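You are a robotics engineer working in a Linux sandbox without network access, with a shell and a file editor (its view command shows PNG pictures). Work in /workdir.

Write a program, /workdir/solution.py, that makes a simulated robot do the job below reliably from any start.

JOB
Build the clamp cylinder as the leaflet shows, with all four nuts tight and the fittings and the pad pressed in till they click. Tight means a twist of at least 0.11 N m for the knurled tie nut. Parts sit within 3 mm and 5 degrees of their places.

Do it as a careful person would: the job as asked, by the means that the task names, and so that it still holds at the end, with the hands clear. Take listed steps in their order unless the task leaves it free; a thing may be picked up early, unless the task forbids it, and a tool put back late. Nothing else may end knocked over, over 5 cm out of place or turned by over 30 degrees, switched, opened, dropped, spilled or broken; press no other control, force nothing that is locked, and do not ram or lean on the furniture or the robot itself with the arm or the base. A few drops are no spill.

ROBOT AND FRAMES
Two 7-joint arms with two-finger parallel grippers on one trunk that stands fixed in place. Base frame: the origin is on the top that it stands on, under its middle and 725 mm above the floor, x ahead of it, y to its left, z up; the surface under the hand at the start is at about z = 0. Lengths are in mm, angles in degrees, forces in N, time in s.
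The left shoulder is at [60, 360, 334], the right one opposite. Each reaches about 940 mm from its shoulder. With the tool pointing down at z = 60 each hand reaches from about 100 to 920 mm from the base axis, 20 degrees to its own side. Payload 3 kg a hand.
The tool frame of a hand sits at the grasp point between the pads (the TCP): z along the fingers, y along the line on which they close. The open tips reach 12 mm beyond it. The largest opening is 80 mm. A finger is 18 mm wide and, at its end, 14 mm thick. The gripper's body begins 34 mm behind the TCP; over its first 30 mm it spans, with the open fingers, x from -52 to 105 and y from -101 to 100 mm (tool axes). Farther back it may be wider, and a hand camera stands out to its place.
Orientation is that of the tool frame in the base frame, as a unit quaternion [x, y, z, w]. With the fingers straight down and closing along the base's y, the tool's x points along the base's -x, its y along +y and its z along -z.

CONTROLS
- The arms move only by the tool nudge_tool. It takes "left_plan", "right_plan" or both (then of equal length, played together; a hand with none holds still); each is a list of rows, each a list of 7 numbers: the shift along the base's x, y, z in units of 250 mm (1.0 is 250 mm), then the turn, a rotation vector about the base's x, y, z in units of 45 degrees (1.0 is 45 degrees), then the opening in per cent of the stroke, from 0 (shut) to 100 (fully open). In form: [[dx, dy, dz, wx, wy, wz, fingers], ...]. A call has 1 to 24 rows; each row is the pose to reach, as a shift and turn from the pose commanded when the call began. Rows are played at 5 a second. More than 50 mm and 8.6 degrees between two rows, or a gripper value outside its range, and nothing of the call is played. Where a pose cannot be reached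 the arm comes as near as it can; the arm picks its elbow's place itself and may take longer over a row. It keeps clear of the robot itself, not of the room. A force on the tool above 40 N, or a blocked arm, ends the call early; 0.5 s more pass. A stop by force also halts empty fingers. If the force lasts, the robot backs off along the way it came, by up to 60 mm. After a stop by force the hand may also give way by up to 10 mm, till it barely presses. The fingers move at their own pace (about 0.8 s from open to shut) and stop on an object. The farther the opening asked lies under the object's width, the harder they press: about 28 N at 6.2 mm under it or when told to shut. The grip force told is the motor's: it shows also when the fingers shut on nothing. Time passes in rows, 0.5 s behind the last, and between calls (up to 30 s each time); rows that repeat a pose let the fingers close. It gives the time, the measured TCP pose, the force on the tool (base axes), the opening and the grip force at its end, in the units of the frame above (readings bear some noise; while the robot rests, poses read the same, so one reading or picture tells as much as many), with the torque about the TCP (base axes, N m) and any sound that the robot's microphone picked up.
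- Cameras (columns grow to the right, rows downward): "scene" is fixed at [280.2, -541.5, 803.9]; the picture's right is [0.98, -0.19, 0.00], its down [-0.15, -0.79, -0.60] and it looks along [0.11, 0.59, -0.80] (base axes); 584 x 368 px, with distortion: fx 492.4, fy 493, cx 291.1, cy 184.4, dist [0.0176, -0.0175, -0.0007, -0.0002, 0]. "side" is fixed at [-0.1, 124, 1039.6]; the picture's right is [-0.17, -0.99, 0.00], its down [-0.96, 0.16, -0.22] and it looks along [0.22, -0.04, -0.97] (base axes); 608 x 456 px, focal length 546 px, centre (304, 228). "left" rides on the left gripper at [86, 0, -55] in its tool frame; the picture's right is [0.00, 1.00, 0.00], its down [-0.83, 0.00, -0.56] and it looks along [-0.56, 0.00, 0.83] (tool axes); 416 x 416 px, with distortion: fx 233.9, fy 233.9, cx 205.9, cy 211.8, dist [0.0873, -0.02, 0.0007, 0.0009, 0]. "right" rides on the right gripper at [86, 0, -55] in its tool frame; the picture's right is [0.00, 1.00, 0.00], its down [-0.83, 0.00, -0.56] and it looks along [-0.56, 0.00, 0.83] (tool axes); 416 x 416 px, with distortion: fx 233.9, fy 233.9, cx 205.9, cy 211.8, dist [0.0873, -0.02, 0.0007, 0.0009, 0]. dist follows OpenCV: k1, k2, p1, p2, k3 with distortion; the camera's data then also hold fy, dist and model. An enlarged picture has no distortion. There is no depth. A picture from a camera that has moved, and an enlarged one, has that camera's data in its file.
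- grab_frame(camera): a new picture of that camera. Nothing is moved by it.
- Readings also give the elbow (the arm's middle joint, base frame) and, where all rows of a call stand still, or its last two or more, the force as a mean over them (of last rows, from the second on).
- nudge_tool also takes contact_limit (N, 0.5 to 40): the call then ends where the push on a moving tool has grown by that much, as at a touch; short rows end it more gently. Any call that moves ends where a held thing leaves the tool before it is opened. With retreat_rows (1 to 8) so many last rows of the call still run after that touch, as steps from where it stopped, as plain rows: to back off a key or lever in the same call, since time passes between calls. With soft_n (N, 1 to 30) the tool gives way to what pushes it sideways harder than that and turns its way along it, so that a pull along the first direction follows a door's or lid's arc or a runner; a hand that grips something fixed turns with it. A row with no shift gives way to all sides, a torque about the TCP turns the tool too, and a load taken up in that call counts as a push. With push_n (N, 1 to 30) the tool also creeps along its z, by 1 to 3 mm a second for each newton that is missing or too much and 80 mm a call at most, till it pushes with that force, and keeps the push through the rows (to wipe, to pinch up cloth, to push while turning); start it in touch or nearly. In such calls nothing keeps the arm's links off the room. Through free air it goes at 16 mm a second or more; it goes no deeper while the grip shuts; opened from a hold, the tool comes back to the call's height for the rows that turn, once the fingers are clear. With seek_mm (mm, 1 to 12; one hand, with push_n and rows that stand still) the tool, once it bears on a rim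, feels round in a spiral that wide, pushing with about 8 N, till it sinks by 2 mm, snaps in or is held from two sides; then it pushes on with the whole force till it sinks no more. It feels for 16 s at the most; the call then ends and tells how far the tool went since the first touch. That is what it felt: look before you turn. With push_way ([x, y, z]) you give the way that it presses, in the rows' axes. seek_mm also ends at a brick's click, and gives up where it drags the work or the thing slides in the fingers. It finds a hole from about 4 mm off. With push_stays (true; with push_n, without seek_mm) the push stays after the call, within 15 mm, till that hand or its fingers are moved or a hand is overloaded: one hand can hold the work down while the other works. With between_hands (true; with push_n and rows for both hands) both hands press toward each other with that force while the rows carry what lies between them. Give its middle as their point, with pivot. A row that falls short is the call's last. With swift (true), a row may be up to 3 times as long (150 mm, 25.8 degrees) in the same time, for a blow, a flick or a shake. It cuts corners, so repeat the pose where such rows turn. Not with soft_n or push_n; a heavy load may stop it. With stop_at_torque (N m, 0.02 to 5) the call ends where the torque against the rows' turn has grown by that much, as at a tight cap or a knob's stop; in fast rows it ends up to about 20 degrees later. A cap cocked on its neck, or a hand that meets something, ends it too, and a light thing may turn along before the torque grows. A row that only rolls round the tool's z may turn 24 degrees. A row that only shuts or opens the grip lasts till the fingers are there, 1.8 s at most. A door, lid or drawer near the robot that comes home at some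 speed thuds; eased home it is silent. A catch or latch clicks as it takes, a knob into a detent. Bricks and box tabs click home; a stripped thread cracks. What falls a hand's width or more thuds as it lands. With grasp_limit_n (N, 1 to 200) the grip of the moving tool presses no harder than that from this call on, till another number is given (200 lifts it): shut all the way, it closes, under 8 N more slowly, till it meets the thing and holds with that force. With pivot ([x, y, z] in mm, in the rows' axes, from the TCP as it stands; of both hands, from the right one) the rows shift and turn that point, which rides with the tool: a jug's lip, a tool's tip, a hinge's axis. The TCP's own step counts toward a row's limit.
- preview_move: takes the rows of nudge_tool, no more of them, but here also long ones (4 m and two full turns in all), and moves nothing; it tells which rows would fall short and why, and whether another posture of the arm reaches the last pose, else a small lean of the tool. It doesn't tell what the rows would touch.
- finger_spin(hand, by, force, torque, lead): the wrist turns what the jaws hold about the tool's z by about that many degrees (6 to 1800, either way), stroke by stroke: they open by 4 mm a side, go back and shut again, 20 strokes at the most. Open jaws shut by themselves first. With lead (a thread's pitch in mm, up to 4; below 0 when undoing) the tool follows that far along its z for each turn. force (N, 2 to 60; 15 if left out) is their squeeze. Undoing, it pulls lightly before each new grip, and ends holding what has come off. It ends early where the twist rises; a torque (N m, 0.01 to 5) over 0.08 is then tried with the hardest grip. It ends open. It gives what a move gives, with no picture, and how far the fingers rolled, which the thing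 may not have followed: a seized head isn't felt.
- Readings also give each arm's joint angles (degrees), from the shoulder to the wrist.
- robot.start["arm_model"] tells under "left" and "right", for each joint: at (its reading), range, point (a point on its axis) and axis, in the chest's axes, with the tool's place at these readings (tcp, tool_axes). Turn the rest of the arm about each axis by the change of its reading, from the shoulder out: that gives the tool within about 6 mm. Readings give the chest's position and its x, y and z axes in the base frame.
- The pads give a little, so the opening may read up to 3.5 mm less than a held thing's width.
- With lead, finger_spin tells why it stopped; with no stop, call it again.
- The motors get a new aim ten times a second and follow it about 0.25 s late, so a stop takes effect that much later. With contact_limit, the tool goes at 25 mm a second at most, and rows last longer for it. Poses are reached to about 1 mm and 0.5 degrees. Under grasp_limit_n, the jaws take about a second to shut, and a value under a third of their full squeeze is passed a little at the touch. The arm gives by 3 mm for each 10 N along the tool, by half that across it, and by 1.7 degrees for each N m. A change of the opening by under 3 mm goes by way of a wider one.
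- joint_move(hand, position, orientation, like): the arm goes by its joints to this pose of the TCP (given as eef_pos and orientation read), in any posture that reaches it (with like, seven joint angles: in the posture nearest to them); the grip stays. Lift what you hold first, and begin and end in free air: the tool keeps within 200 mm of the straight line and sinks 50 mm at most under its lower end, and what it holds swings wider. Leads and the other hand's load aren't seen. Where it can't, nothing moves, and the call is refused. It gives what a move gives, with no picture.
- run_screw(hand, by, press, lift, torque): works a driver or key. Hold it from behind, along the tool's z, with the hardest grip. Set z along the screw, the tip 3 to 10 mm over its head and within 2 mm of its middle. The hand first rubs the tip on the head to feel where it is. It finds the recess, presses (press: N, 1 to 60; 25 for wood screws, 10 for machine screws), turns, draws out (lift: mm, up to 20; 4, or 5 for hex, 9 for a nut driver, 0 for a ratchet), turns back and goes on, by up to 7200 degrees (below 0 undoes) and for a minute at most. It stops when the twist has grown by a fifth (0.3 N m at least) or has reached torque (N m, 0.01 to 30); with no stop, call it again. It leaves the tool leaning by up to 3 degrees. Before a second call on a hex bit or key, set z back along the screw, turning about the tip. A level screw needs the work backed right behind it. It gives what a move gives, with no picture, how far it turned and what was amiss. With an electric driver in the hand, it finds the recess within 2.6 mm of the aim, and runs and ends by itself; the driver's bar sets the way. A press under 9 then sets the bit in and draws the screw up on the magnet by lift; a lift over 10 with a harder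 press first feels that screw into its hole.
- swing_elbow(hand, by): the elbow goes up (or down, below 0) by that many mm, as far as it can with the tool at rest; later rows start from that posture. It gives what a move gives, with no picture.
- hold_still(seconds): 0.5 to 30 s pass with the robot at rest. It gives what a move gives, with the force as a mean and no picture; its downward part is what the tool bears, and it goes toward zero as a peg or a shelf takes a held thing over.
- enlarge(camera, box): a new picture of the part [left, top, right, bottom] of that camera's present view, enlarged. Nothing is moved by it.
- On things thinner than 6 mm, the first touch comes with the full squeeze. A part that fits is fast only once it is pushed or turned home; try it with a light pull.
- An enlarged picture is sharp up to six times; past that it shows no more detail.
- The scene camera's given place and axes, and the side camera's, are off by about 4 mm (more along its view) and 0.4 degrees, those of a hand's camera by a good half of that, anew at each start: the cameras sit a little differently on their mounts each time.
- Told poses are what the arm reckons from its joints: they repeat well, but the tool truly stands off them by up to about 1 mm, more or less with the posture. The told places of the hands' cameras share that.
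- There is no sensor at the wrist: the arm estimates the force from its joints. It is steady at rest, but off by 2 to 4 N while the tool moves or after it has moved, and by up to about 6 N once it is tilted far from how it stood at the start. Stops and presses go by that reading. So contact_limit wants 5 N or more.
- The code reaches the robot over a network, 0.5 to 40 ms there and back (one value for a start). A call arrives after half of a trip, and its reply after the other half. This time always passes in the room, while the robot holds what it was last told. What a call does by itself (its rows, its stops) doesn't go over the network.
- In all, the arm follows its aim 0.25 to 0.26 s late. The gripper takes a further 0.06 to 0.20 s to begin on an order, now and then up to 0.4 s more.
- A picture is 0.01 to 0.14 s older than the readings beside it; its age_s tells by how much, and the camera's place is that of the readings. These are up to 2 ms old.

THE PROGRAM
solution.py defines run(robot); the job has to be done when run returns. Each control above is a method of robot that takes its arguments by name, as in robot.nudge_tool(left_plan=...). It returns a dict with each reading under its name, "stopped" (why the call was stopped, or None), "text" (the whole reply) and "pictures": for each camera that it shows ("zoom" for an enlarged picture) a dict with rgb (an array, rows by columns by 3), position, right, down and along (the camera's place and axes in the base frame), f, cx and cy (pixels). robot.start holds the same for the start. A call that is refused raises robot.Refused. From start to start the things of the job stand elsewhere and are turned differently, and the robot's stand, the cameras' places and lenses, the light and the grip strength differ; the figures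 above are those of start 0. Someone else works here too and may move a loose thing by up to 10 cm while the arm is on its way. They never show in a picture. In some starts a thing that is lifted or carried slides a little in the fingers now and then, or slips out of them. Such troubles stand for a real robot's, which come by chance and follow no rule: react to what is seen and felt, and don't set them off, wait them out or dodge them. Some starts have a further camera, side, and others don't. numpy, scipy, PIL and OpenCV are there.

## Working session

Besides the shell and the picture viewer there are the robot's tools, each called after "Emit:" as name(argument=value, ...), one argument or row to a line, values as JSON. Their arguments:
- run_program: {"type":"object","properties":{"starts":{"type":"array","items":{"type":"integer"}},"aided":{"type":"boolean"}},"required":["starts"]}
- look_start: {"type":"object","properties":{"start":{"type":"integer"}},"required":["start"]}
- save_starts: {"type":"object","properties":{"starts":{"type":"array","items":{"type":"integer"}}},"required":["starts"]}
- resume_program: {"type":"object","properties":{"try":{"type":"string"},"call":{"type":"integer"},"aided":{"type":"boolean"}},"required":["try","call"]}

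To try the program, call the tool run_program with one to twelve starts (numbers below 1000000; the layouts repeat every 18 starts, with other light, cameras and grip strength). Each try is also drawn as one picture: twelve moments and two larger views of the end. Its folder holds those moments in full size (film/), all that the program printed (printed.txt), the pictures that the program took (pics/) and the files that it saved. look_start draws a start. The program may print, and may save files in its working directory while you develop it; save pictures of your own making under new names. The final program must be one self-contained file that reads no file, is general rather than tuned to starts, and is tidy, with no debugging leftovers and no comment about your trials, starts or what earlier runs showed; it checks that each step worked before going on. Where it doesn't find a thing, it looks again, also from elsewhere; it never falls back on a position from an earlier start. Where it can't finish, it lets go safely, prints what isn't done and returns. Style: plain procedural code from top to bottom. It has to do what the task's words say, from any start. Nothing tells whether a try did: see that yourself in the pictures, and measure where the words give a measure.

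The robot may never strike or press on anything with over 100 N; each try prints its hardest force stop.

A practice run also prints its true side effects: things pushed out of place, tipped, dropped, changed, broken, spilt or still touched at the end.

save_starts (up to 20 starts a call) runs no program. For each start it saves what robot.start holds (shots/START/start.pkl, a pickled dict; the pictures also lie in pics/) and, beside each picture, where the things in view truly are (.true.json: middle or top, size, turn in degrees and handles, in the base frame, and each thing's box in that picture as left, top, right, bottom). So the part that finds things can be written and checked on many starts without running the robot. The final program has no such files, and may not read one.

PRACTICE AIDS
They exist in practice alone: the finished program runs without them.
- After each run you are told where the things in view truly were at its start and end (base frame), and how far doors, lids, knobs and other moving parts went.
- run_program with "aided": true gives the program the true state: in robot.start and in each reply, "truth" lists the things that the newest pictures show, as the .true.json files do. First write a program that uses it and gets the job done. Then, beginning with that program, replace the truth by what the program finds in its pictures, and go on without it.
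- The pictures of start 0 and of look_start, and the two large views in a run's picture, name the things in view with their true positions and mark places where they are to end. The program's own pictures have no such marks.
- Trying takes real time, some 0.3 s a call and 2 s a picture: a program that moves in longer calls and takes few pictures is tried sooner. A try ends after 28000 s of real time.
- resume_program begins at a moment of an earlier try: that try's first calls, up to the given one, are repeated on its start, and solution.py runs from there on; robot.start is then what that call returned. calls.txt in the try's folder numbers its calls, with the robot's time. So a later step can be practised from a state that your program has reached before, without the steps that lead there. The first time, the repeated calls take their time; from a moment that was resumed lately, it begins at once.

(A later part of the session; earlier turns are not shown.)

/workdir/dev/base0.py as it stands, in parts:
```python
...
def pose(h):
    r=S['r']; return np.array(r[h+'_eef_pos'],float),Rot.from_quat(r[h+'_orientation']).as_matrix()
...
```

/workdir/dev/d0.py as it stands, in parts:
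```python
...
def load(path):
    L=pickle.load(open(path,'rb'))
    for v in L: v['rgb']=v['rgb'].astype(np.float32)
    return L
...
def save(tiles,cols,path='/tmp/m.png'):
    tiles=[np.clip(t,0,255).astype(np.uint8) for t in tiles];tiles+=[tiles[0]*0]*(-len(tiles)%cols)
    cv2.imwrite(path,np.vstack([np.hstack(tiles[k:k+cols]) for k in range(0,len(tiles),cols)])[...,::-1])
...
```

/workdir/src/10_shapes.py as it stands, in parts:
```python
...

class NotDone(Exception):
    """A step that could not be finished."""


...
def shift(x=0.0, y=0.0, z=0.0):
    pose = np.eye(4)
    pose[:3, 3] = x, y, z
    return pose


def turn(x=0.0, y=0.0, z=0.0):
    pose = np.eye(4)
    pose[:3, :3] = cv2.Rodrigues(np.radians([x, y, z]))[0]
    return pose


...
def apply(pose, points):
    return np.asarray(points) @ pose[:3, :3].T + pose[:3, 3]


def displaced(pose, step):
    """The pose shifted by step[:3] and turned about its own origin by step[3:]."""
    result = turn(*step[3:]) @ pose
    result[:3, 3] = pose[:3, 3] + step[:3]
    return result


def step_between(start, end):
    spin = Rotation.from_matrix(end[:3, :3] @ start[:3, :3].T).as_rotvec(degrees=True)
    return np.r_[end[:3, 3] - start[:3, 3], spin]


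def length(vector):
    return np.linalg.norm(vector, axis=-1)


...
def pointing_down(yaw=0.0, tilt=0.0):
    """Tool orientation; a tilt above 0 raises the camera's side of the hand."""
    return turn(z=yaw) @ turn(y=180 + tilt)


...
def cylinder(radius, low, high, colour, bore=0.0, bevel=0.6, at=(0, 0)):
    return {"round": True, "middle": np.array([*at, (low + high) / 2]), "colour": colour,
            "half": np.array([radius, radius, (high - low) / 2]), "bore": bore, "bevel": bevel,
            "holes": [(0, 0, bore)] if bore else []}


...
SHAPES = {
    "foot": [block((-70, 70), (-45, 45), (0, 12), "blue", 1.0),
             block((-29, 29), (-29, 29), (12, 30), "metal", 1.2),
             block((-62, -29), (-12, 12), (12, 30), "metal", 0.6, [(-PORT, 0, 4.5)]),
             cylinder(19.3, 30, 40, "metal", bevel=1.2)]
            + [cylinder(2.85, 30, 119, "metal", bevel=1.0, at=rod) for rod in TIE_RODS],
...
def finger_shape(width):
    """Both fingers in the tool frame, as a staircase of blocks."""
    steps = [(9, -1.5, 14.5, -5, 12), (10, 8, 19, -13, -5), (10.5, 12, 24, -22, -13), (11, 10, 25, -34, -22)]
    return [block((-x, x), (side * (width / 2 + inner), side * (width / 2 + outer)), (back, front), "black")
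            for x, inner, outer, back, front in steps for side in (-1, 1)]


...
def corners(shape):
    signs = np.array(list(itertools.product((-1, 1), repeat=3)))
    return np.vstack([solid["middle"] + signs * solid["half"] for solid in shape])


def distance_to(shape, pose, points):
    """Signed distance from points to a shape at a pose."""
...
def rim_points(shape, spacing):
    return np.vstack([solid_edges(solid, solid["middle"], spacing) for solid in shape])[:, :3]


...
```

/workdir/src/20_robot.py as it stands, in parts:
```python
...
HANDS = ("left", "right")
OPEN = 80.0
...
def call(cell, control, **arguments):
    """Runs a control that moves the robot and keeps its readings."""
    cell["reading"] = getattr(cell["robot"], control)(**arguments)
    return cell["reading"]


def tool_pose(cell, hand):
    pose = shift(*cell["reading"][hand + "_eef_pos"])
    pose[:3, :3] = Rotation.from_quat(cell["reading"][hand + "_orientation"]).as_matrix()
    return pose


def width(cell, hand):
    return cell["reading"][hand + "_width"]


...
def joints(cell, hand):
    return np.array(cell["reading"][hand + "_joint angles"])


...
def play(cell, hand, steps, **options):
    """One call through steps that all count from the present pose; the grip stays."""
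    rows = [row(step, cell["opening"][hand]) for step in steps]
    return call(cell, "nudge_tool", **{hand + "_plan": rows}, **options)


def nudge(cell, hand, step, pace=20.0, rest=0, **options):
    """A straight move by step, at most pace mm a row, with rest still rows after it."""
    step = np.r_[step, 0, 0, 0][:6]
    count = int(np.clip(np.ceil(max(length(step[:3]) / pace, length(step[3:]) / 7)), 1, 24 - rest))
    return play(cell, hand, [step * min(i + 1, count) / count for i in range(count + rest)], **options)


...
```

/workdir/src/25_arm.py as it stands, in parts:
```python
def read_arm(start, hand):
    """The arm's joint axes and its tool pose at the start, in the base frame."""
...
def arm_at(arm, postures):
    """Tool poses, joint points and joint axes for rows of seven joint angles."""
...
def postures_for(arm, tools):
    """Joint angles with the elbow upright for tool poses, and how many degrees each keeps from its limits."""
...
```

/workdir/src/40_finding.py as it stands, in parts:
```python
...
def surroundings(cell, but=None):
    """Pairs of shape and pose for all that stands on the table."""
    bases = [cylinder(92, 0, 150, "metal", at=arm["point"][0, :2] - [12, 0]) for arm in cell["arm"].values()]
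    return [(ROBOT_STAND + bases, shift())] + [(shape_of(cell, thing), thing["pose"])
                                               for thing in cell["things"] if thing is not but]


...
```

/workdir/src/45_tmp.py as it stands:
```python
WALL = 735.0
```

```bash
cd /workdir && cat lay.py dev/exp.py dev/e18.py; ls runs/018_start0 runs/018_start0/pics; cat dev/base0.py | head -90
```

```text
import json,glob,pickle
import numpy as np
def truth(i):
    T={}
    for f in glob.glob(f'/workdir/shots/{i}/pics/*.true.json'):
        for t in json.load(open(f))['things']:
            T[(t['name'],tuple(t['centre']))]=t
    return list(T.values())
if __name__=='__main__':
    from collections import defaultdict
    D=defaultdict(list)
    for i in range(18):
        for t in truth(i): D[t['name']].append((i,t))
    for n,l in D.items():
        c=np.array([t['centre'] for i,t in l]); s=np.array([t['size'] for i,t in l])
        print(n,len(l),c.min(0),c.max(0),s.min(0),s.max(0),set(t['tilt'] for i,t in l))
    for n in ('cylinder foot','cylinder leaflet','barrel gasket','cylinder head','fitting block'):
        print(n,[(i,*[int(v) for v in t['centre'][:2]],int(t['yaw'])) for i,t in D[n]])
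    for i in range(18):
        d=pickle.load(open(f'shots/{i}/start.pkl','rb'))
        p=d['pictures']
        print(i,d['left_eef_pos'],d['right_eef_pos'],d['chest position'],d['arm_model']['left']['point'][0],p['left']['f'],p['left']['cx'],p['left']['rgb'].shape,p['left']['position']-d['left_eef_pos'],p['left']['along'],p['scene']['position'])
import pickle,time
LOG=[]
_take=take_view
def take_view(cell,hand,box):
    v=_take(cell,hand,box); LOG.append(dict(v,rgb=v['rgb'].astype(np.uint8),hand=hand)); return v
np.set_printoptions(precision=2,suppress=True,linewidth=200)
def init(robot):
    cell={"robot":robot,"reading":robot.start,"opening":{h:OPEN for h in HANDS},"mount":{h:CAMERA for h in HANDS},
      "lens":{h:dict(f=233.9,cx=205.9,cy=211.8,rgb=np.zeros((416,416,3))) for h in HANDS}}
    return cell
def show(cell,h,tag=''):
    r=cell['reading']
    extra={k:v for k,v in r.items() if not k.startswith(('left','right','chest')) and k not in('text','truth','pictures','t','arm_model') and v is not None}
    print(tag,r['t'],r[h+'_eef_pos'],'F',r[h+'_contact_force'],'M',r[h+'_moment'],'w',r[h+'_width'],r[h+'_grip_force'],extra or '')
def go(cell,h,T,pace=45):
    for k in range(4):
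        s=step_between(tool_pose(cell,h),T);n=max(length(s[:3])/pace,length(s[3:])/7)
        r=nudge(cell,h,s*min(1,23.9/max(n,1e-6)),pace)
        if r['stopped']: print('STOP',r['stopped'])
        if n<23.9 or r['stopped']: return
def over(cell,h,T,z):
    p=tool_pose(cell,h)
    if p[2,3]<z-2: nudge(cell,h,[0,0,z-p[2,3]],30)
    go(cell,h,shift(z=max(0,z-T[2,3]))@T)
def tr(cell,name):
    return [(t['centre'],t['tilt'],t['foot_top_z'],t['yaw']) for t in cell['robot'].hold_still(seconds=0.5)['truth'] if name in t['name']]
def fetch(cell,h,kind,guess,yaw,zt,opening,limit,safe=170,tilt=0,dx=0):
    shape=SHAPES[kind];top=max(s['middle'][2]+s['half'][2] for s in shape);R=max(s['half'][0] for s in shape)
    grip=lambda P:shift(*apply(P,[dx,0,zt]))@pointing_down(yaw+(heading(P) if kind=='head' else 0),tilt)
    cell['opening'][h]=OPEN
    over(cell,h,grip(guess),safe);go(cell,h,shift(z=top-zt+35)@grip(guess))
    v=look_at(cell,h,apply(guess,[[0,0,0],[0,0,top]]),R+10+25*(kind=='head'));P,s=fit_shape(v,shape,guess,6,covers=[v['fingers']])
    print(kind,'seen',P[:3,3],heading(P),s)
    cell['opening'][h]=opening
    nudge(cell,h,step_between(v['tool'],shift(z=top-zt+16)@grip(P)),rest=1);nudge(cell,h,[0,0,-(top-zt+16)],8);show(cell,h,'down')
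    set_fingers(cell,h,0,2,grasp_limit_n=limit);show(cell,h,'shut')
    v=look_at(cell,h,apply(P,[[0,0,0],[0,0,top]]),R+6+25*(kind=='head'));P,s=fit_shape(v,shape,P,3,covers=[v['fingers']])
    G=inverse(v['tool'])@P;print(' grip',G[:3,3],s)
    return G
def inhand(cell,h,kind,G):
    shape=SHAPES[kind];top=max(s['middle'][2]+s['half'][2] for s in shape);R=max(s['half'][0] for s in shape)
    v=look_at(cell,h,apply(tool_pose(cell,h)@G,[[0,0,0],[0,0,top]]),R+6+25*(kind=='head'))
    for fr in ((3,3,3,3,3,3),):
        P,s=fit_shape(v,shape,v['tool']@G,3,fr,covers=[v['fingers']]);print(' inhand',step_between(G,inverse(v['tool'])@P),round(s,2))
def footfit(cell,h,F,covers):
    v=look_at(cell,h,apply(F,[[70,45,0],[-70,45,0],[70,-45,0],[-70,-45,0],[21,21,119],[-21,-21,119],[21,-21,119],[-21,21,119]]),3)
    F,s=fit_shape(v,SHAPES['foot'],F,4,(20,20,1,0,0,20),covers=[v['fingers']]+[(SHAPES[k],v['tool']@P if held else F@P) for k,P,held in covers]);print(' foot',F[:3,3],round(heading(F),2),round(s,2))
    return F,v
def bring(cell,h,kind,G,seat,yaw,hover,built,safe=170,tilt=0):
    F=cell['F'];T=pointing_down(heading(F)+yaw,tilt);T[:3,3]=apply(F,seat)+[0,0,hover-seat[2]]-T[:3,:3]@G[:3,3]
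    over(cell,h,T,safe);go(cell,h,T)
    inhand(cell,h,kind,G)
    F,v=footfit(cell,h,F,[(kind,G,1)]+[(k,P,0) for k,P in built]);cell['F']=F
    d=apply(F,seat)-(v['tool']@G)[:3,3]
    now=tool_pose(cell,h);goal=now[:3,3]+d
    dy=wrapped(heading(F)-heading(v['tool']@G)) if kind=='head' else 0
    nudge(cell,h,[d[0],d[1],-1,0,0,dy],rest=1);print(' goal',goal,dy);show(cell,h,' aligned')
    return goal
def sink(cell,h,goal,above,limit=6,pace=4):
    d=goal+[0,0,above]-tool_pose(cell,h)[:3,3]
    nudge(cell,h,d,pace,contact_limit=limit);show(cell,h,' sink %s'%above)
_d=pickle.load(open('/workdir/shots/13/start.pkl','rb'));ARMS={h:read_arm(_d,h) for h in HANDS}
def over(cell,h,T,z):
    p=tool_pose(cell,h)
    if p[2,3]<z-2: nudge(cell,h,[0,0,z-p[2,3]],30)
    T=shift(z=max(0,z-T[2,3]))@T
    q,s=postures_for(ARMS[h],[T]);q0=joints(cell,h);t0=cell['reading']['t']
    call(cell,'joint_move',hand=h,position=T[:3,3].tolist(),orientation=Rotation.from_matrix(T[:3,:3]).as_quat().tolist(),like=q[0].tolist())
    print('  jm',q0,q[0],s,joints(cell,h),round(cell['reading']['t']-t0,1),cell['reading']['stopped'])
def circle_in(cell,h,r,push,n=16,turns=2):
    a=np.arange(1,n+1)/n
    st=[[r*min(1,2*u)*np.cos(turns*2*np.pi*u),r*min(1,2*u)*np.sin(turns*2*np.pi*u),0] for u in a]+[[0,0,0]]
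    play(cell,h,st,push_n=push);show(cell,h,' circle')
def show(cell,h,tag=''):
    r=cell['reading']
    extra={k:(v[:200] if isinstance(v,str) else v) for k,v in r.items() if not k.startswith(('left','right','chest','stopped in')) and k not in('text','truth','pictures','t','arm_model') and v is not None}
    print(tag,r['t'],r[h+'_eef_pos'],'F',r[h+'_contact_force'],'M',r[h+'_moment'],'w',r[h+'_width'],r[h+'_grip_force'],extra or '')
def seek(cell,h,mm=3,push=12,**k):
    play(cell,h,[[0,0,0]]*2,push_n=push,seek_mm=mm,**k);show(cell,h,' seek')
def tail(cell): print('   TXT',[l for l in cell['reading']['text'].split('\n') if not l.startswith(('left_','right_','chest'))])
def run(robot):
    cell=init(robot);print(time.time())
    try:
        for h,y in (('left',300),('right',-200)):
            nudge(cell,h,[0,0,390-tool_pose(cell,h)[2,3]],45)
            go(cell,h,shift(470,y,390)@pointing_down(0,34))
            print(calibrate_camera(cell,h),step_between(CAMERA,cell['mount'][h]));show(cell,h)
        for h in HANDS:
            take_view(cell,h,[0,0,416,416])
            for a in (0,186):
                for b in (0,140): take_view(cell,h,[a,b,a+230,b+230])
    finally:
        pickle.dump(LOG,open('log.pkl','wb'))
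    print(time.time())
    print(' '*3000)
runs/018_start0:
calls.txt
film
film.png
log.pkl
pics
printed.txt
solution.py

runs/018_start0/pics:
000_left.json
000_left.png
000_right.json
000_right.png
000_scene.json
000_scene.png
000_side.json
000_side.png
003_zoom.json
003_zoom.png
004_zoom.json
004_zoom.png
008_zoom.json
008_zoom.png
009_zoom.json
009_zoom.png
010_zoom.json
010_zoom.png
011_zoom.json
011_zoom.png
012_zoom.json
012_zoom.png
013_zoom.json
013_zoom.png
014_zoom.json
014_zoom.png
015_zoom.json
015_zoom.png
016_zoom.json
016_zoom.png
017_zoom.json
017_zoom.png
018_zoom.json
018_zoom.png
019_zoom.json
019_zoom.png
import numpy as np, pickle, time, os
from scipy.spatial.transform import Rotation as Rot
S={}
LOG=[]
def upd(r):
    S['r']=r
    return r
def pose(h):
    r=S['r']; return np.array(r[h+'_eef_pos'],float),Rot.from_quat(r[h+'_orientation']).as_matrix()
def down(yaw=0,tilt=0,side=0):
    return (Rot.from_euler('z',yaw,degrees=True)*Rot.from_euler('y',180+tilt,degrees=True)*Rot.from_euler('x',side,degrees=True)).as_matrix()
G={'left':100,'right':100}
def go(h,p,R=None,g=None,step=40,ang=7,**kw):
    robot=S['robot']
    if g is not None: G[h]=g
    while True:
        p0,R0=pose(h)
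        d=np.array(p,float)-p0
        w=np.zeros(3) if R is None else Rot.from_matrix(R@R0.T).as_rotvec(degrees=True)
        n=int(max(1,np.ceil(np.linalg.norm(d)/step),np.ceil(np.linalg.norm(w)/ang)))
        rows=[[*(d*i/n/250),*(w*i/n/45),G[h]] for i in range(1,min(n,24)+1)]
        r=upd(robot.nudge_tool(**{h+'_plan':[[float(v) for v in x] for x in rows]},**kw))
        if r['stopped']: print('STOP',r['stopped'])
        if n<=24 or r['stopped']: return r
def rel(h,d,w=(0,0,0),g=None,n=1,hold=0,**kw):
    if g is not None: G[h]=g
    d=np.array(d,float);w=np.array(w,float)
    rows=[[*(d*min(i,n)/n/250),*(w*min(i,n)/n/45),G[h]] for i in range(1,n+hold+1)]
    r=upd(S['robot'].nudge_tool(**{h+'_plan':[[float(v) for v in x] for x in rows]},**kw))
    if r['stopped']: print('STOP',r['stopped'])
    return r
def show(h,tag=''):
    r=S['r']
    extra={k:v for k,v in r.items() if not k.startswith(('left','right','chest')) and k not in('text','truth','pictures','t','stopped','arm_model')}
    print(tag,r['t'],r[h+'_eef_pos'],r[h+'_orientation'],'F',r[h+'_contact_force'],'M',r[h+'_moment'],'w',r[h+'_width'],r[h+'_grip_force'],extra or '')
def snap(cam,box=None,tag=''):
    robot=S['robot']
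    r=robot.grab_frame(camera=cam) if box is None else robot.enlarge(camera=cam,box=[int(v) for v in box])
    pic=list(r['pictures'].values())[0]
    LOG.append(dict(tag=tag,cam=cam,pic=pic,truth=r.get('truth'),state={k:v for k,v in S['r'].items() if k not in('pictures','truth')}))
    return pic
def zoom(h,P,half,tag=''):
    p,R=pose(h)
    c=R.T@(np.array(P,float)-p)-np.array([86,0,-54.4])
    x,y,z=c[1],c@[-.827,0,-.562],c@[-.562,0,.827]
    u,v=205.9+233.9*x/z,211.8+233.9*y/z; s=max(35,233.9*half/z)
    u=np.clip(u,s,416-s);v=np.clip(v,s,416-s)
    return snap(h,[u-s,v-s,u+s,v+s],tag)
def save(): pickle.dump(LOG,open('log.pkl','wb'))
def thing(n,k=0): return [t for t in S['truth'] if t['name']==n][k]
def init(robot):
    S['robot']=robot;upd(robot.start);S['truth']=robot.start.get('truth')
def jm(h,p,R,like=None):
    kw={} if like is None else {'like':[float(v) for v in like]}
    t=S['r']['t']
    try: r=upd(S['robot'].joint_move(hand=h,position=[float(v) for v in p],orientation=[float(v) for v in Rot.from_matrix(R).as_quat()],**kw))
    except S['robot'].Refused as e:
        print('REFUSED',e);return None
    print('jm',np.round(p,1),r[h+'_eef_pos'],r[h+'_joint angles'],round(r['t']-t,1),r['stopped'])
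    return r
def prev(h,poses):
    p0,R0=pose(h)
    rows=[[*((np.array(p)-p0)/250),*(Rot.from_matrix(R@R0.T).as_rotvec(degrees=True)/45),G[h]] for p,R in poses]
    t=time.time();r=S['robot'].preview_move(**{h+'_plan':[[float(v) for v in x] for x in rows]})
    print('PREV',round(time.time()-t,2),{k:v for k,v in r.items() if k not in('truth','pictures')})
def vpose(c,yaw,tilt,dist,off,side=0):
    R=down(yaw,tilt,side)
    a=np.radians(34.2-off)
    ray=R@np.array([-np.sin(a),0,np.cos(a)])
    return np.array(c)-ray*dist-R@np.array([86,0,-54.4]),R
def view(h,c,yaw,tilt,dist,hf,tag,off=0,side=0):
    p,R=vpose(c,yaw,tilt,dist,off,side)
    q,_=pose(h)
    if q[2]<150: go(h,[q[0],q[1],160])
    go(h,[p[0],p[1],max(p[2],160)],R)
    if p[2]<160: go(h,p,R)
    rel(h,[0,0,0]);
    zoom(h,c,hf,tag)
    print(tag,S['r'][h+'_joint angles'],np.round(pose(h)[0]-p,1))
def fingers(h):
    for g,boxes in ((100,([45,275,125,355],[290,275,370,355])),(0,([166,275,246,355],))):
        rel(h,[0,0,0],g=g);rel(h,[0,0,0]);show(h)
        for b in boxes: snap(h,b,'finger')
    rel(h,[0,0,0],g=100)
```

View /workdir/start0/pics/000_scene.png

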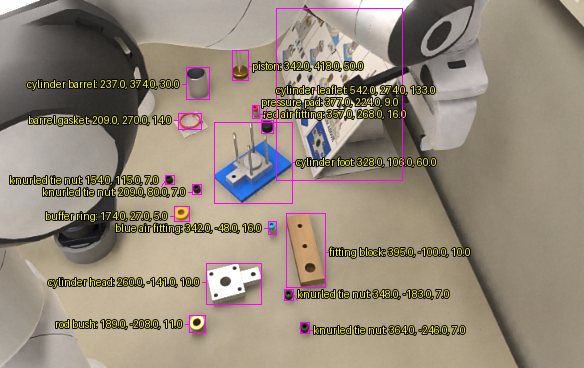

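```bash
cd /workdir && cat > /tmp/a.py <<'E'
exec(open('/workdir/dev/d0.py').read())
tiles=[]
for i in [0,9,16,17]:
    L=load(f'/workdir/runs/018_start{i}/log.pkl')
    tiles+=[L[4]['rgb'],L[9]['rgb']]
save(tiles,4)
E
python3 /tmp/a.py; python3 dev/t3.py 0 9
```

```text
0 [24] 18 | foot 0.70, fittin 0.68, gasket 0.85, red fi 0.57, piston 0.67, barrel 0.61, nut 0.83, nut 0.82, leafle 0.40 ERR 53 -17 lean 0, blue f 0.57, buffer 0.72 ERR 235 0 lean 0, head 0.79, pad 0.33 ERR 402 0 lean 180, nut 0.79, nut 0.75 MISSING ['bush']
9 [26] 28 | leafle 0.49, foot 0.76, gasket 0.84, blue f 0.59, piston 0.69, buffer 0.85, pad 0.82, nut 0.83, nut 0.77, fittin 0.63, head 0.77, barrel 0.38 ERR 300 0 lean 90, nut 0.76 MISSING ['bush', 'nut', 'red fitting']
```

View /tmp/m.png

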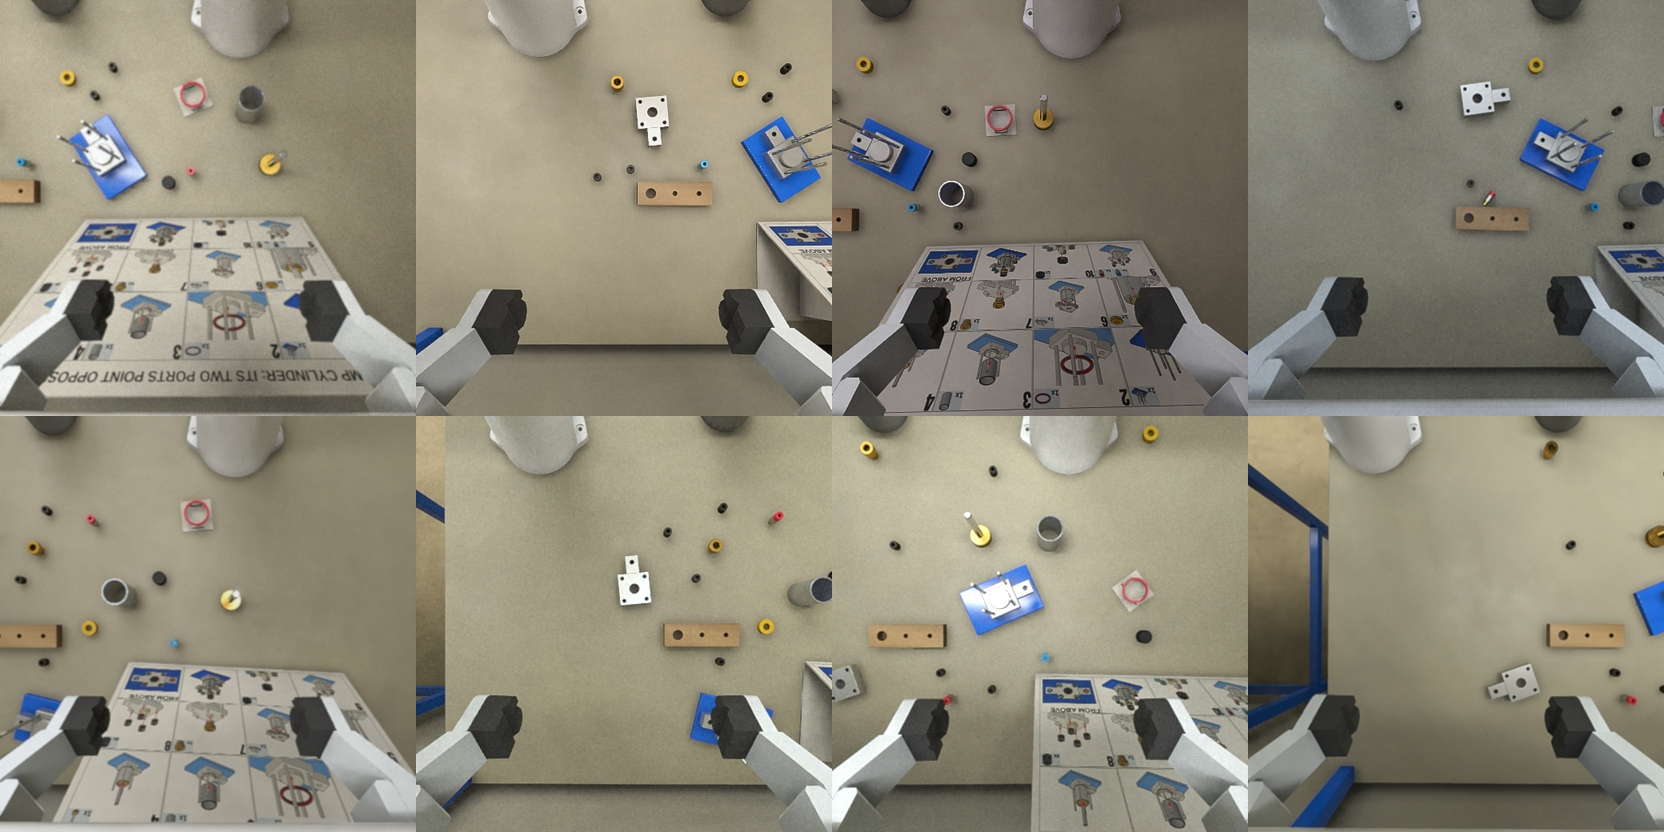

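```bash
cd /workdir && cat > /tmp/a.py <<'E'
exec(open('/workdir/dev/d0.py').read())
d=pickle.load(open('/workdir/shots/0/start.pkl','rb'))
for h in HANDS:
    a=read_arm(d,h);print(h,a['range'].tolist())
    T,p,ax=arm_at(a,np.array([[0,0,0,120,0,60,0.]]));print(np.hstack([p[0],ax[0]]),T[0][:3,3])
tiles=[]
for i in range(18):
    d=pickle.load(open(f'/workdir/shots/{i}/start.pkl','rb'))
    print(i,d['left_eef_pos'],d['right_eef_pos'],d['chest position'],read_arm(d,'left')['point'][0],list(d['pictures']))
    if 'side' in d['pictures']: tiles.append(cv2.resize(d['pictures']['side']['rgb'],(456,342)))
save(tiles[:9],3)
E
python3 /tmp/a.py
```

```text
left [[-164.0, 164.0], [-99.0, 99.0], [-164.0, 164.0], [6.0, 174.0], [-164.0, 164.0], [-33.0, 179.0], [-209.0, 119.0]]
[[ 59.86 360.02 334.1    0.     0.    -1.  ]
 [ 59.86 360.02 334.1   -0.     1.     0.  ]
 [ 59.89 359.98 650.14  -0.     0.    -1.  ]
 [142.38 360.03 650.17  -0.     1.    -0.  ]
 [516.19 360.17 529.58  -0.87  -0.     0.5 ]
 [516.19 360.17 529.58  -0.     1.    -0.  ]
 [604.15 360.27 422.5    0.     0.     1.  ]] [604.17 360.28 322.5 ]
right [[-164.0, 164.0], [-99.0, 99.0], [-164.0, 164.0], [6.0, 174.0], [-164.0, 164.0], [-33.0, 179.0], [-209.0, 119.0]]
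[[  60.14 -359.98  334.1     0.      0.      1.  ]
 [  60.14 -359.98  334.1    -0.      1.      0.  ]
 [  60.18 -359.98  650.16    0.      0.      1.  ]
 [ 142.68 -359.99  650.15   -0.      1.      0.  ]
 [ 516.46 -359.83  529.6     0.87    0.     -0.5 ]
 [ 516.46 -359.83  529.6    -0.      1.      0.  ]
 [ 604.42 -359.8   422.6    -0.      0.     -1.  ]] [ 604.44 -359.71  322.6 ]
0 [477.8, 447.5, 291.7] [553.7, -83.3, 306.7] [-0.0, 0.0, 334.1] [ 59.86 360.02 334.1 ] ['scene', 'right', 'left', 'side']
1 [605.5, 181.4, 275.6] [557.9, -373.1, 318.1] [0.0, 0.0, 334.1] [ 60.  360.  334.1] ['scene', 'right', 'left', 'side']
2 [533.6, 168.4, 262.8] [473.0, -234.3, 331.7] [-0.0, 0.2, 334.1] [ 60.  360.2 334.1] ['scene', 'right', 'left', 'side']
3 [515.7, 430.1, 264.0] [554.4, -78.6, 307.0] [-0.0, -0.2, 334.0] [ 59.86 359.82 334.  ] ['scene', 'right', 'left', 'side']
4 [477.3, 355.2, 345.2] [547.0, -118.1, 313.6] [-0.0, 0.1, 334.0] [ 60.  360.1 334. ] ['scene', 'right', 'left', 'side']
5 [630.6, 125.8, 341.2] [458.2, -368.8, 346.7] [0.0, -0.2, 334.0] [ 60.  359.8 334. ] ['scene', 'right', 'left', 'side']
6 [546.1, 391.2, 286.1] [592.8, -121.6, 309.3] [0.0, -0.1, 334.0] [ 60.  359.9 334. ] ['scene', 'right', 'left', 'side']
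7 [556.4, 62.6, 318.8] [507.1, -312.7, 262.4] [0.0, -0.1, 334.0] [ 59.86 359.92 334.  ] ['scene', 'right', 'left', 'side']
8 [594.8, 186.0, 312.7] [518.9, -230.5, 280.1] [-0.2, 0.1, 333.9] [ 59.66 360.12 333.9 ] ['scene', 'right', 'left', 'side']
9 [518.4, 295.5, 270.0] [519.4, -249.0, 348.0] [0.0, -0.1, 333.9] [ 60.  359.9 333.9] ['scene', 'right', 'left', 'side']
10 [548.9, 109.6, 276.0] [542.3, -361.0, 353.3] [-0.0, 0.1, 334.1] [ 59.86 360.12 334.1 ] ['scene', 'right', 'left', 'side']
11 [649.4, 242.0, 290.0] [641.6, -215.2, 323.4] [0.0, 0.1, 333.9] [ 60.  360.1 333.9] ['scene', 'right', 'left', 'side']
12 [517.3, 178.7, 252.6] [527.2, -232.6, 279.0] [0.0, -0.1, 334.1] [ 59.86 359.92 334.1 ] ['scene', 'right', 'left', 'side']
13 [571.6, 68.9, 323.8] [452.3, -356.0, 247.1] [-0.1, 0.0, 333.8] [ 59.76 360.02 333.8 ] ['scene', 'right', 'left', 'side']
14 [426.0, 524.7, 349.1] [485.0, 9.6, 341.3] [0.0, 0.0, 334.0] [ 60. 360. 334.] ['scene', 'right', 'left', 'side']
15 [643.9, 191.1, 246.4] [605.4, -290.8, 288.9] [-0.1, 0.1, 334.0] [ 59.9 360.1 334. ] ['scene', 'right', 'left', 'side']
16 [524.4, 289.4, 251.1] [622.7, -170.2, 327.9] [0.1, 0.1, 333.9] [ 60.1 360.1 333.9] ['scene', 'right', 'left', 'side']
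17 [354.9, 404.5, 285.6] [575.1, 107.0, 328.7] [-0.1, 0.1, 334.0] [ 59.76 360.12 334.  ] ['scene', 'right', 'left', 'side']
```

View /tmp/m.png

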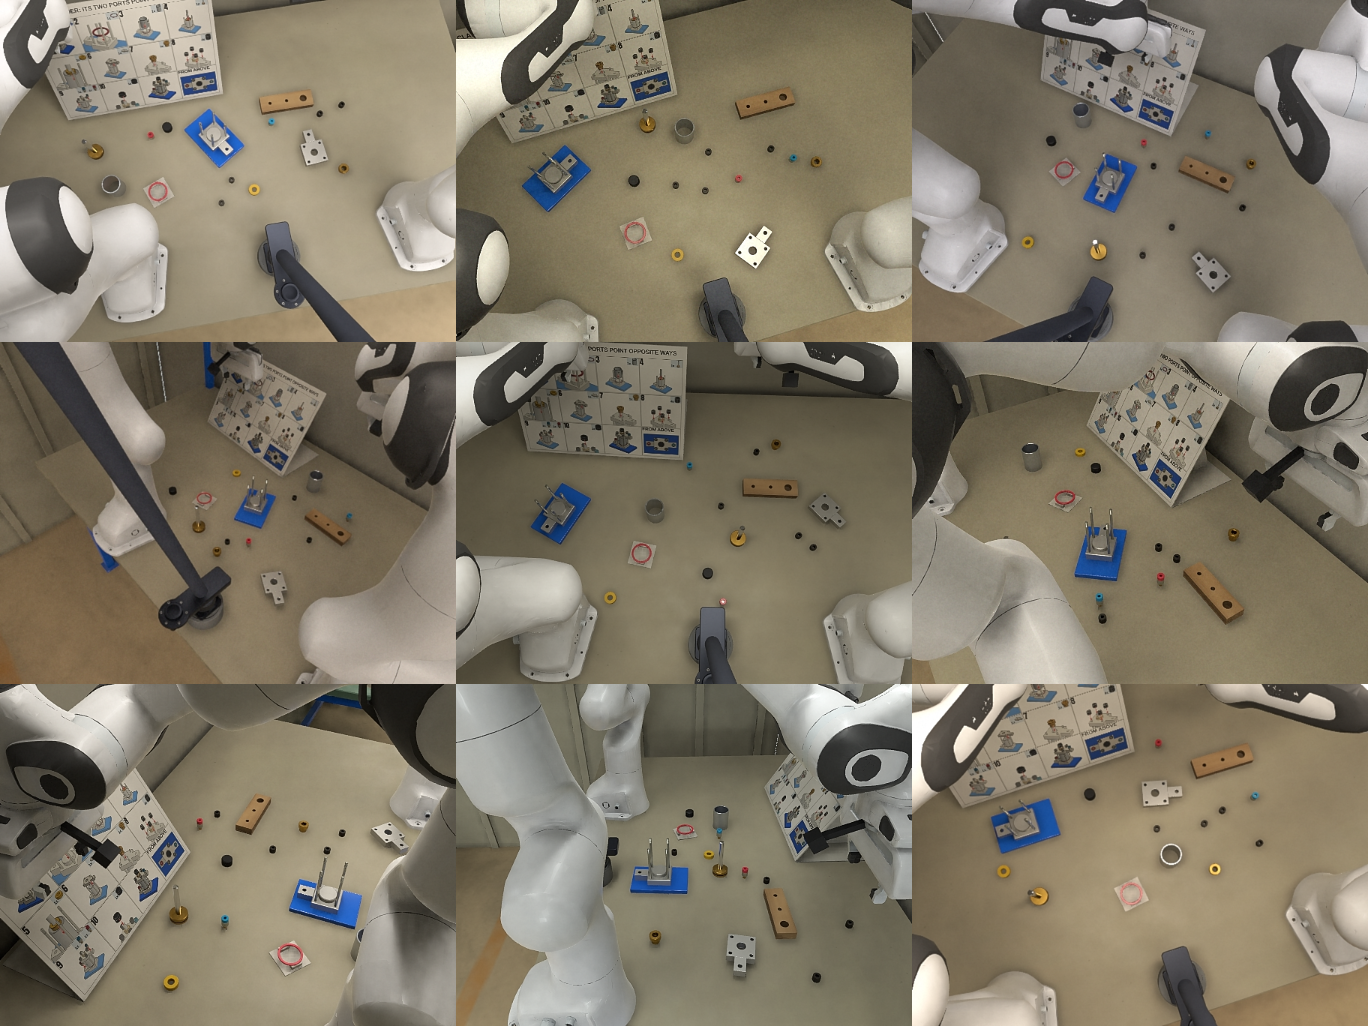

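```bash
cd /workdir && ls src && python3 - <<'E'
import pickle
d=pickle.load(open('/workdir/shots/3/start.pkl','rb'))
print({k:v for k,v in d['pictures']['side'].items() if k!='rgb'})
print([k for k in d])
E
cat runs/018_start0/calls.txt | cut -c1-200 | head -30; cat dev/e15.py dev/e16.py dev/e17.py
```

```text
10_shapes.py
20_robot.py
25_arm.py
30_vision.py
40_finding.py
45_tmp.py
{'position': array([-224.2, -332.8,  844.1]), 'right': array([ 0.7357, -0.6773,  0.    ]), 'down': array([-0.5147, -0.559 , -0.6501]), 'along': array([ 0.4403,  0.4783, -0.7598]), 'f': 470.0, 'cx': 304.0, 'cy': 228.0, 'age_s': 0.094}
['stopped', 'text', 't', 'left_eef_pos', 'left_orientation', 'left_contact_force', 'left_moment', 'left_width', 'left_grip_force', 'left_joint angles', 'left_elbow', 'right_eef_pos', 'right_orientation', 'right_contact_force', 'right_moment', 'right_width', 'right_grip_force', 'right_joint angles', 'right_elbow', 'chest position', 'chest axes', 'pictures', 'arm_model']
1 1.2 s nudge_tool
2 2.7 s nudge_tool
3 2.7 s enlarge
4 2.7 s enlarge
5 3.7 s nudge_tool
6 5.2 s nudge_tool
7 5.2 s enlarge
8 5.2 s enlarge
9 5.3 s enlarge
10 5.3 s enlarge
11 5.4 s enlarge
12 5.4 s enlarge
13 5.4 s enlarge
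14 5.5 s enlarge
15 5.5 s enlarge
16 5.5 s enlarge
17 5.5 s enlarge
18 5.5 s enlarge
def nut(cell):
    T=cell['reading']['truth']
    print('    ',round(time.time()-T0),[(t['centre'],t['yaw']) for t in T if 'nut' in t['name'] and t['centre'][2]>50 or 'foot' in t['name']])
T0=time.time()
def run(robot):
    cell=init(robot);h='right'
    cell['mount'],cell['F'],T,built,G,g=pickle.load(open('/workdir/dev/state012.pkl','rb'))
    cell['opening'][h]=0
    try:
        seek(cell,h,3,8);nut(cell)
        c=tool_pose(cell,h);N=c@G
        def look(N):
            v=look_at(cell,h,apply(N,[0,0,7]),16);N,s=fit_shape(v,SHAPES['nut'],N,2,(3,3,3,0,0,0),covers=[v['fingers']]);print('   nut',N[:3,3],round(s,2),'tool',v['tool'][:3,3]);return N,v
        set_fingers(cell,h,20)
        for k in range(10):
            N,v=look(N);c[:2,3]=N[:2,3];c[2,3]=131
            s=step_between(v['tool'],c)
            if length(s[:3])>0.8: nudge(cell,h,s)
            rows=[row([0,0,0,0,0,a],w) for a,w in [(18,20),(36,20)]+[(12,12.5),(-12,12.5),(-36,12.5),(-12,20),(12,20),(36,20)]*3+[(12,12.5),(-12,12.5),(-24,12.5),(0,20)]]
            call(cell,'nudge_tool',right_plan=rows);show(cell,h,'strokes');nut(cell)
        for k in range(5):
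            N,v=look(N);c[:2,3]=N[:2,3];c[2,3]=127
            nudge(cell,h,step_between(v['tool'],c)+[0,0,0,0,0,20]);set_fingers(cell,h,0);show(cell,h,' shut')
            nudge(cell,h,[0,0,0,0,0,-40],rest=1);show(cell,h,' turned');nut(cell)
            print([robot.hold_still(seconds=0.5)[h+'_moment'][2] for i in range(2)])
            set_fingers(cell,h,20);show(cell,h,' open')
    finally:
        pickle.dump(LOG,open('log.pkl','wb'))
    print(' '*3000)
def nut(cell):
    T=cell['reading']['truth']
    print('    ',round(time.time()-T0),[(t['centre'],t['yaw']) for t in T if 'nut' in t['name'] and t['centre'][2]>50 or 'foot' in t['name']])
T0=time.time()
def moved(shape,x,y,z): return [dict(s,middle=s['middle']+[x,y,z]) for s in shape]
ASM=SHAPES['foot']+moved(SHAPES['head'],0,0,90)+moved(SHAPES['barrel'],0,0,34)+moved(SHAPES['bush'],0,0,98)
def run(robot):
    cell=init(robot);h='right'
    cell['mount'],cell['F'],T,built,G,g=pickle.load(open('/workdir/dev/state012.pkl','rb'))
    cell['opening'][h]=0
    try:
        seek(cell,h,3,8);nut(cell)
        c=tool_pose(cell,h);N=c@G
        def look(N):
            v=look_at(cell,h,apply(N,[0,0,7]),16);N,s=fit_shape(v,SHAPES['nut'],N,2,(3,3,3,0,0,0),covers=[v['fingers']]);print('   nut',N[:3,3],round(s,2),'tool',v['tool'][:3,3],'in tool',(inverse(v['tool'])@N)[:3,3],joints(cell,h));return N,v
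        def foot():
            F=cell['F'];v=take_view(cell,h,[0,0,416,416])
            F,s=fit_shape(v,ASM,F,2,(3,3,1,0,0,3),covers=[v['fingers'],(SHAPES['nut'],N)]);cell['F']=F;print('   foot',F[:3,3],heading(F),round(s,2),apply(F,[21,21,110]));return v
        set_fingers(cell,h,21)
        look(N);play(cell,h,[[0,0,0,0,0,a] for a in (18,36,36)]);look(N);play(cell,h,[[0,0,0,0,0,-a] for a in (24,48,72,72)]);look(N);play(cell,h,[[0,0,0,0,0,a] for a in (18,36,36)]);look(N)
        for k in range(11):
            v=foot();c[:3,3]=apply(cell['F'],[21,21,132.5])
            s=step_between(v['tool'],c)
            if length(s[:3])>0.8: nudge(cell,h,s)
            rows=[row([0,0,0,0,0,a],w) for a,w in [(24,20),(48,20),(24,12.5),(0,12.5),(-24,12.5),(-48,12.5),(-24,20),(0,20)]*3]
            call(cell,'nudge_tool',right_plan=rows);show(cell,h,'strokes');nut(cell)
        for k in range(8):
            look(N);v=foot();c[:3,3]=apply(cell['F'],[21,21,127])
            nudge(cell,h,step_between(v['tool'],c)+[0,0,0,0,0,24]);set_fingers(cell,h,0);show(cell,h,' shut')
            play(cell,h,[[0,0,0,0,0,-a] for a in (12,24,36,48,48)]);show(cell,h,' turned');nut(cell)
            set_fingers(cell,h,20);show(cell,h,' open')
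    finally:
        pickle.dump(LOG,open('log.pkl','wb'))
    print(' '*3000)
def press(cell,h,g,name):
    sink(cell,h,g,-2,pace=2)
    if tool_pose(cell,h)[2,3]>g[2]+7: seek(cell,h,3,8,push_way=[0,0,-1]);tail(cell)
    print(tr(cell,name))
    for lim in (10,15,22,30):
        sink(cell,h,g,-12,lim,pace=1.5);tail(cell);print(tr(cell,name))
def run(robot):
    cell=init(robot);h='right'
    cell['mount'],cell['F'],T,built,G,g=pickle.load(open('/workdir/dev/state012.pkl','rb'))
    cell['mount'][h]=shift(-1.0)@cell['mount'][h]
    cell['opening'][h]=0
    try:
        seek(cell,h,3,8);set_fingers(cell,h,21)
        G=fetch(cell,h,'red fitting',T['red air fitting'][0],-60,26,30,200,200,tilt=45)
        g=bring(cell,h,'red fitting',G,[-50,0,20],180,45,built,200,tilt=45);press(cell,h,g,'red air')
        set_fingers(cell,h,26);look_at(cell,h,apply(cell['F'],[-50,0,40]),30);nudge(cell,h,cell['F'][:3,:3]@[-30,0,30])
        G=fetch(cell,h,'pad',T['pressure pad'][0],90,19,44,200,200)
        g=bring(cell,h,'pad',G,[0,0,128],-90,150,built,200);press(cell,h,g,'pad')
        set_fingers(cell,h,40);nudge(cell,h,[0,0,30]);look_at(cell,h,apply(cell['F'],[0,0,130]),30)
    finally:
        pickle.dump(LOG,open('log.pkl','wb'))
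    print(' '*3000)
```

```bash
cd /workdir && rm -f src/45_tmp.py && cat > src/50_moving.py <<'E'
# ---------------------------------------------------------------- keeping clear

AMPLE = 30.0


def hand_shape(opening):
    return finger_shape(opening) + HAND_BODY


def other_hand(hand):
    return HANDS[hand == "left"]


def gaps(shape, poses, others):
    """For each pose of a shape, how far it keeps from other shapes, up to AMPLE."""
    poses = np.asarray(poses)
    points = rim_points(shape, 9) @ poses[:, :3, :3].transpose(0, 2, 1) + poses[:, None, :3, 3]
    low, high = points.min(axis=1) - AMPLE, points.max(axis=1) + AMPLE
    nearest = np.full(len(poses), AMPLE)
    for other, at in others:
        box = apply(at, corners(other))
        near = ((low < box.max(axis=0)) & (high > box.min(axis=0))).all(axis=1) & (nearest > -3)
        if near.any():
            nearest[near] = np.minimum(nearest[near], distance_to(other, at, points[near]).min(axis=1))
            theirs = apply(at, rim_points(other, max(6, np.ptp(box, axis=0).max() / 25)))
            local = (theirs - poses[near, None, :3, 3]) @ poses[near, :3, :3]
            nearest[near] = np.minimum(nearest[near], distance_to(shape, shift(), local).min(axis=1))
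    return nearest


def lowest(shape, poses):
    """For each pose of a shape, its height over the table."""
    poses = np.asarray(poses)
    return (poses[:, 2, :3] @ rim_points(shape, 3).T).min(axis=1) + poses[:, 2, 3]


def arm_balls(arm, postures):
    """Middles and radii of balls that cover an arm from its elbow to its flange."""
    tools, points, axes = arm_at(arm, np.asarray(postures))
    elbow, wrist, flange = points[:, 3], points[:, 5], points[:, 6]
    balls = [(elbow, 95), (wrist - 280 * axes[:, 4] * np.sign(arm["axis"][0, 2]), 70),
             (0.7 * wrist + 0.3 * elbow, 80), (wrist, 65), (flange - 30 * tools[:, :3, 2], 55), (flange + 45 * tools[:, :3, 2], 55)]
    return np.stack([middle for middle, _ in balls], axis=1), np.array([radius for _, radius in balls])


def arm_obstacles(cell, hand, posture):
    """An arm and its hand as shapes that the other must keep clear of."""
    arm = cell["arm"][hand]
    middles, radii = arm_balls(arm, [posture])
    balls = [*zip(middles[0], radii), (arm["point"][0], 115), ((arm["point"][0] + middles[0, 0]) / 2, 75)]
    links = [cylinder(radius, middle[2] - 0.8 * radius, middle[2] + 0.8 * radius, "metal", at=middle[:2])
             for middle, radius in balls]
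    return [([link], shift()) for link in links] + [(hand_shape(OPEN), arm_at(arm, posture[None])[0][0])]


def room_for_arm(cell, hand, postures, others):
    middles, radii = arm_balls(cell["arm"][hand], postures)
    return np.min([(distance_to(shape, at, middles) - radii).min(axis=1) for shape, at in others], axis=0)


# ---------------------------------------------------------------- travelling

CRUISING_HEIGHTS = (0, 120, 160, 200, 250, 310, 370, 430)


def at_height(pose, height):
    return shift(z=max(0.0, height - pose[2, 3])) @ pose


def straight(start, end, pace):
    """Poses from start, left out, to end."""
    step = step_between(start, end)
    count = int(np.ceil(max(length(step[:3]) / pace, length(step[3:]) / 7.5) - 0.05))
    return [displaced(start, step * (i + 1) / count) for i in range(count)]


def sweep(cell, hand, start, end):
    """Poses from start to end along which all joints turn evenly, or None if either is out of reach."""
    arm = cell["arm"][hand]
    (first, last), spare = postures_for(arm, [start, end])
    if spare[0] < -20 or spare[1] < 0:
        return None
    for count in range(1, 90):
        share = np.linspace(0, 1, count + 1)
        poses = arm_at(arm, first + share[:, None] * (last - first))[0]
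        poses[:, 2, 3] = start[2, 3] + share * (end[2, 3] - start[2, 3])
        steps = np.array([step_between(*pair) for pair in zip(poses, poses[1:])])
        if length(steps[:, :3]).max() < 42 and length(steps[:, 3:]).max() < 8:
            return [*poses[1:-1], end]
    return None


def route(cell, hand, goal):
    """A free way for the hand and its load: up, across and down, as low as will do. None if there is none."""
    start = tool_pose(cell, hand)
    others = surroundings(cell) + arm_obstacles(cell, other_hand(hand), joints(cell, other_hand(hand)))
    shape = hand_shape(max(cell["opening"][hand], width(cell, hand)))
    held = cell["held"][hand]

    def room(poses):
        free = np.minimum(gaps(shape, poses, others), lowest(shape, poses))
        if held:
            free = np.minimum(free, gaps(SHAPES[held["kind"]], np.asarray(poses) @ held["pose"], others))
        postures, spare = postures_for(cell["arm"][hand], poses)
        return np.minimum(free, np.where(spare > -20, room_for_arm(cell, hand, postures, others), -1))

    ends = room([start, goal])
    midway = shift(370, 130 * np.sign(cell["arm"][hand]["point"][0, 1])) @ pointing_down()
    best = None, 0.0
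    for stops, height in itertools.product(([start, goal], [start, midway, goal]), CRUISING_HEIGHTS):
        stops = [at_height(pose, height) for pose in stops]
        legs = [sweep(cell, hand, *pair) for pair in zip(stops, stops[1:])]
        if all(legs):
            up, down = straight(start, stops[0], 25), straight(stops[-1], goal, 30)
            poses = up + sum(legs, []) + down
            wanted = [min(ends[0] - 1, 18)] * len(up) + [18] * (len(poses) - len(up + down)) + [min(ends[1] - 1, 18)] * len(down)
            halves = [displaced(a, step_between(a, b) / 2) for a, b in zip([start] + poses, poses)]
            share = ((np.minimum(room(poses), room(halves)) - wanted) / 18).min() + 1
            best = max(best, (poses, share), key=lambda pair: round(pair[1], 1))
            if share >= 1:
                break
    return best[0] if best[1] > 0.2 else None


def follow(cell, hand, poses):
    """Plays poses as rows; False if the robot was stopped."""
    while poses:
        start = tool_pose(cell, hand)
        poses = straight(start, poses[0], 44)[:-1] + poses
        if play(cell, hand, [step_between(start, pose) for pose in poses[:24]])["stopped"]:
            return False
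        poses = poses[24:]
    return True


def is_at(cell, hand, pose, within=3.0):
    step = step_between(tool_pose(cell, hand), pose)
    return length(step[:3]) < within and length(step[3:]) < within / 2


def straighten_arm(cell, hand, goal):
    """Brings the arm to a pose nearby in the planned posture, if its rows have left it in another."""
    posture = postures_for(cell["arm"][hand], [goal])[0][0]
    if not is_at(cell, hand, goal) or abs(joints(cell, hand) - posture).max() > 25:
        try:
            call(cell, "joint_move", hand=hand, position=goal[:3, 3].tolist(), like=posture.tolist(),
                 orientation=Rotation.from_matrix(goal[:3, :3]).as_quat().tolist())
        except cell["robot"].Refused:
            pass


def travel(cell, hand, goal):
    """Takes a hand to a pose in free air."""
    if is_at(cell, hand, goal):
        return
    poses = route(cell, hand, goal)
    if poses and not follow(cell, hand, poses):
        raise Setback("the hand was stopped on its way")
    if poses and is_at(cell, hand, goal, 80):
        straighten_arm(cell, hand, goal)
    if not is_at(cell, hand, goal):
        cell["unreached"].append((hand, goal))
        raise Setback("the hand has no way to its goal")


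def move_to(cell, hand, goal, pace=20.0, **options):
    """A short straight move."""
    return nudge(cell, hand, step_between(tool_pose(cell, hand), goal), pace, **options)


def parking_pose(cell, hand):
    shoulder = cell["arm"][hand]["point"][0]
    return shift(*shoulder[:2]) @ turn(z=55 * np.sign(shoulder[1])) @ shift(330, 0, 400) @ pointing_down()


def take_over(cell, hand):
    """Gets the other arm out of this hand's way."""
    travel(cell, other_hand(hand), parking_pose(cell, other_hand(hand)))


E
python3 - <<'E'
import re
p='/workdir/src/10_shapes.py';s=open(p).read()
s=s.replace('''class NotDone(Exception):
    """A step that could not be finished."""
''','''class Setback(Exception):
    """Something went amiss, and the step can be begun again."""


class NotDone(Exception):
    """A step that cannot be finished."""
''')
s=s.replace('''(back, front), "black")
            for x, inner''','''(back, front), "black", 2.0)
            for x, inner''')
if not s.endswith('\n\n\n'): s=s.rstrip('\n')+'\n\n\n'
open(p,'w').write(s)
for f in ('20_robot','25_arm','30_vision'):
    p=f'/workdir/src/{f}.py';s=open(p).read();open(p,'w').write(s.strip('\n')+'\n\n\n')
E
```

```text
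(no output)
```

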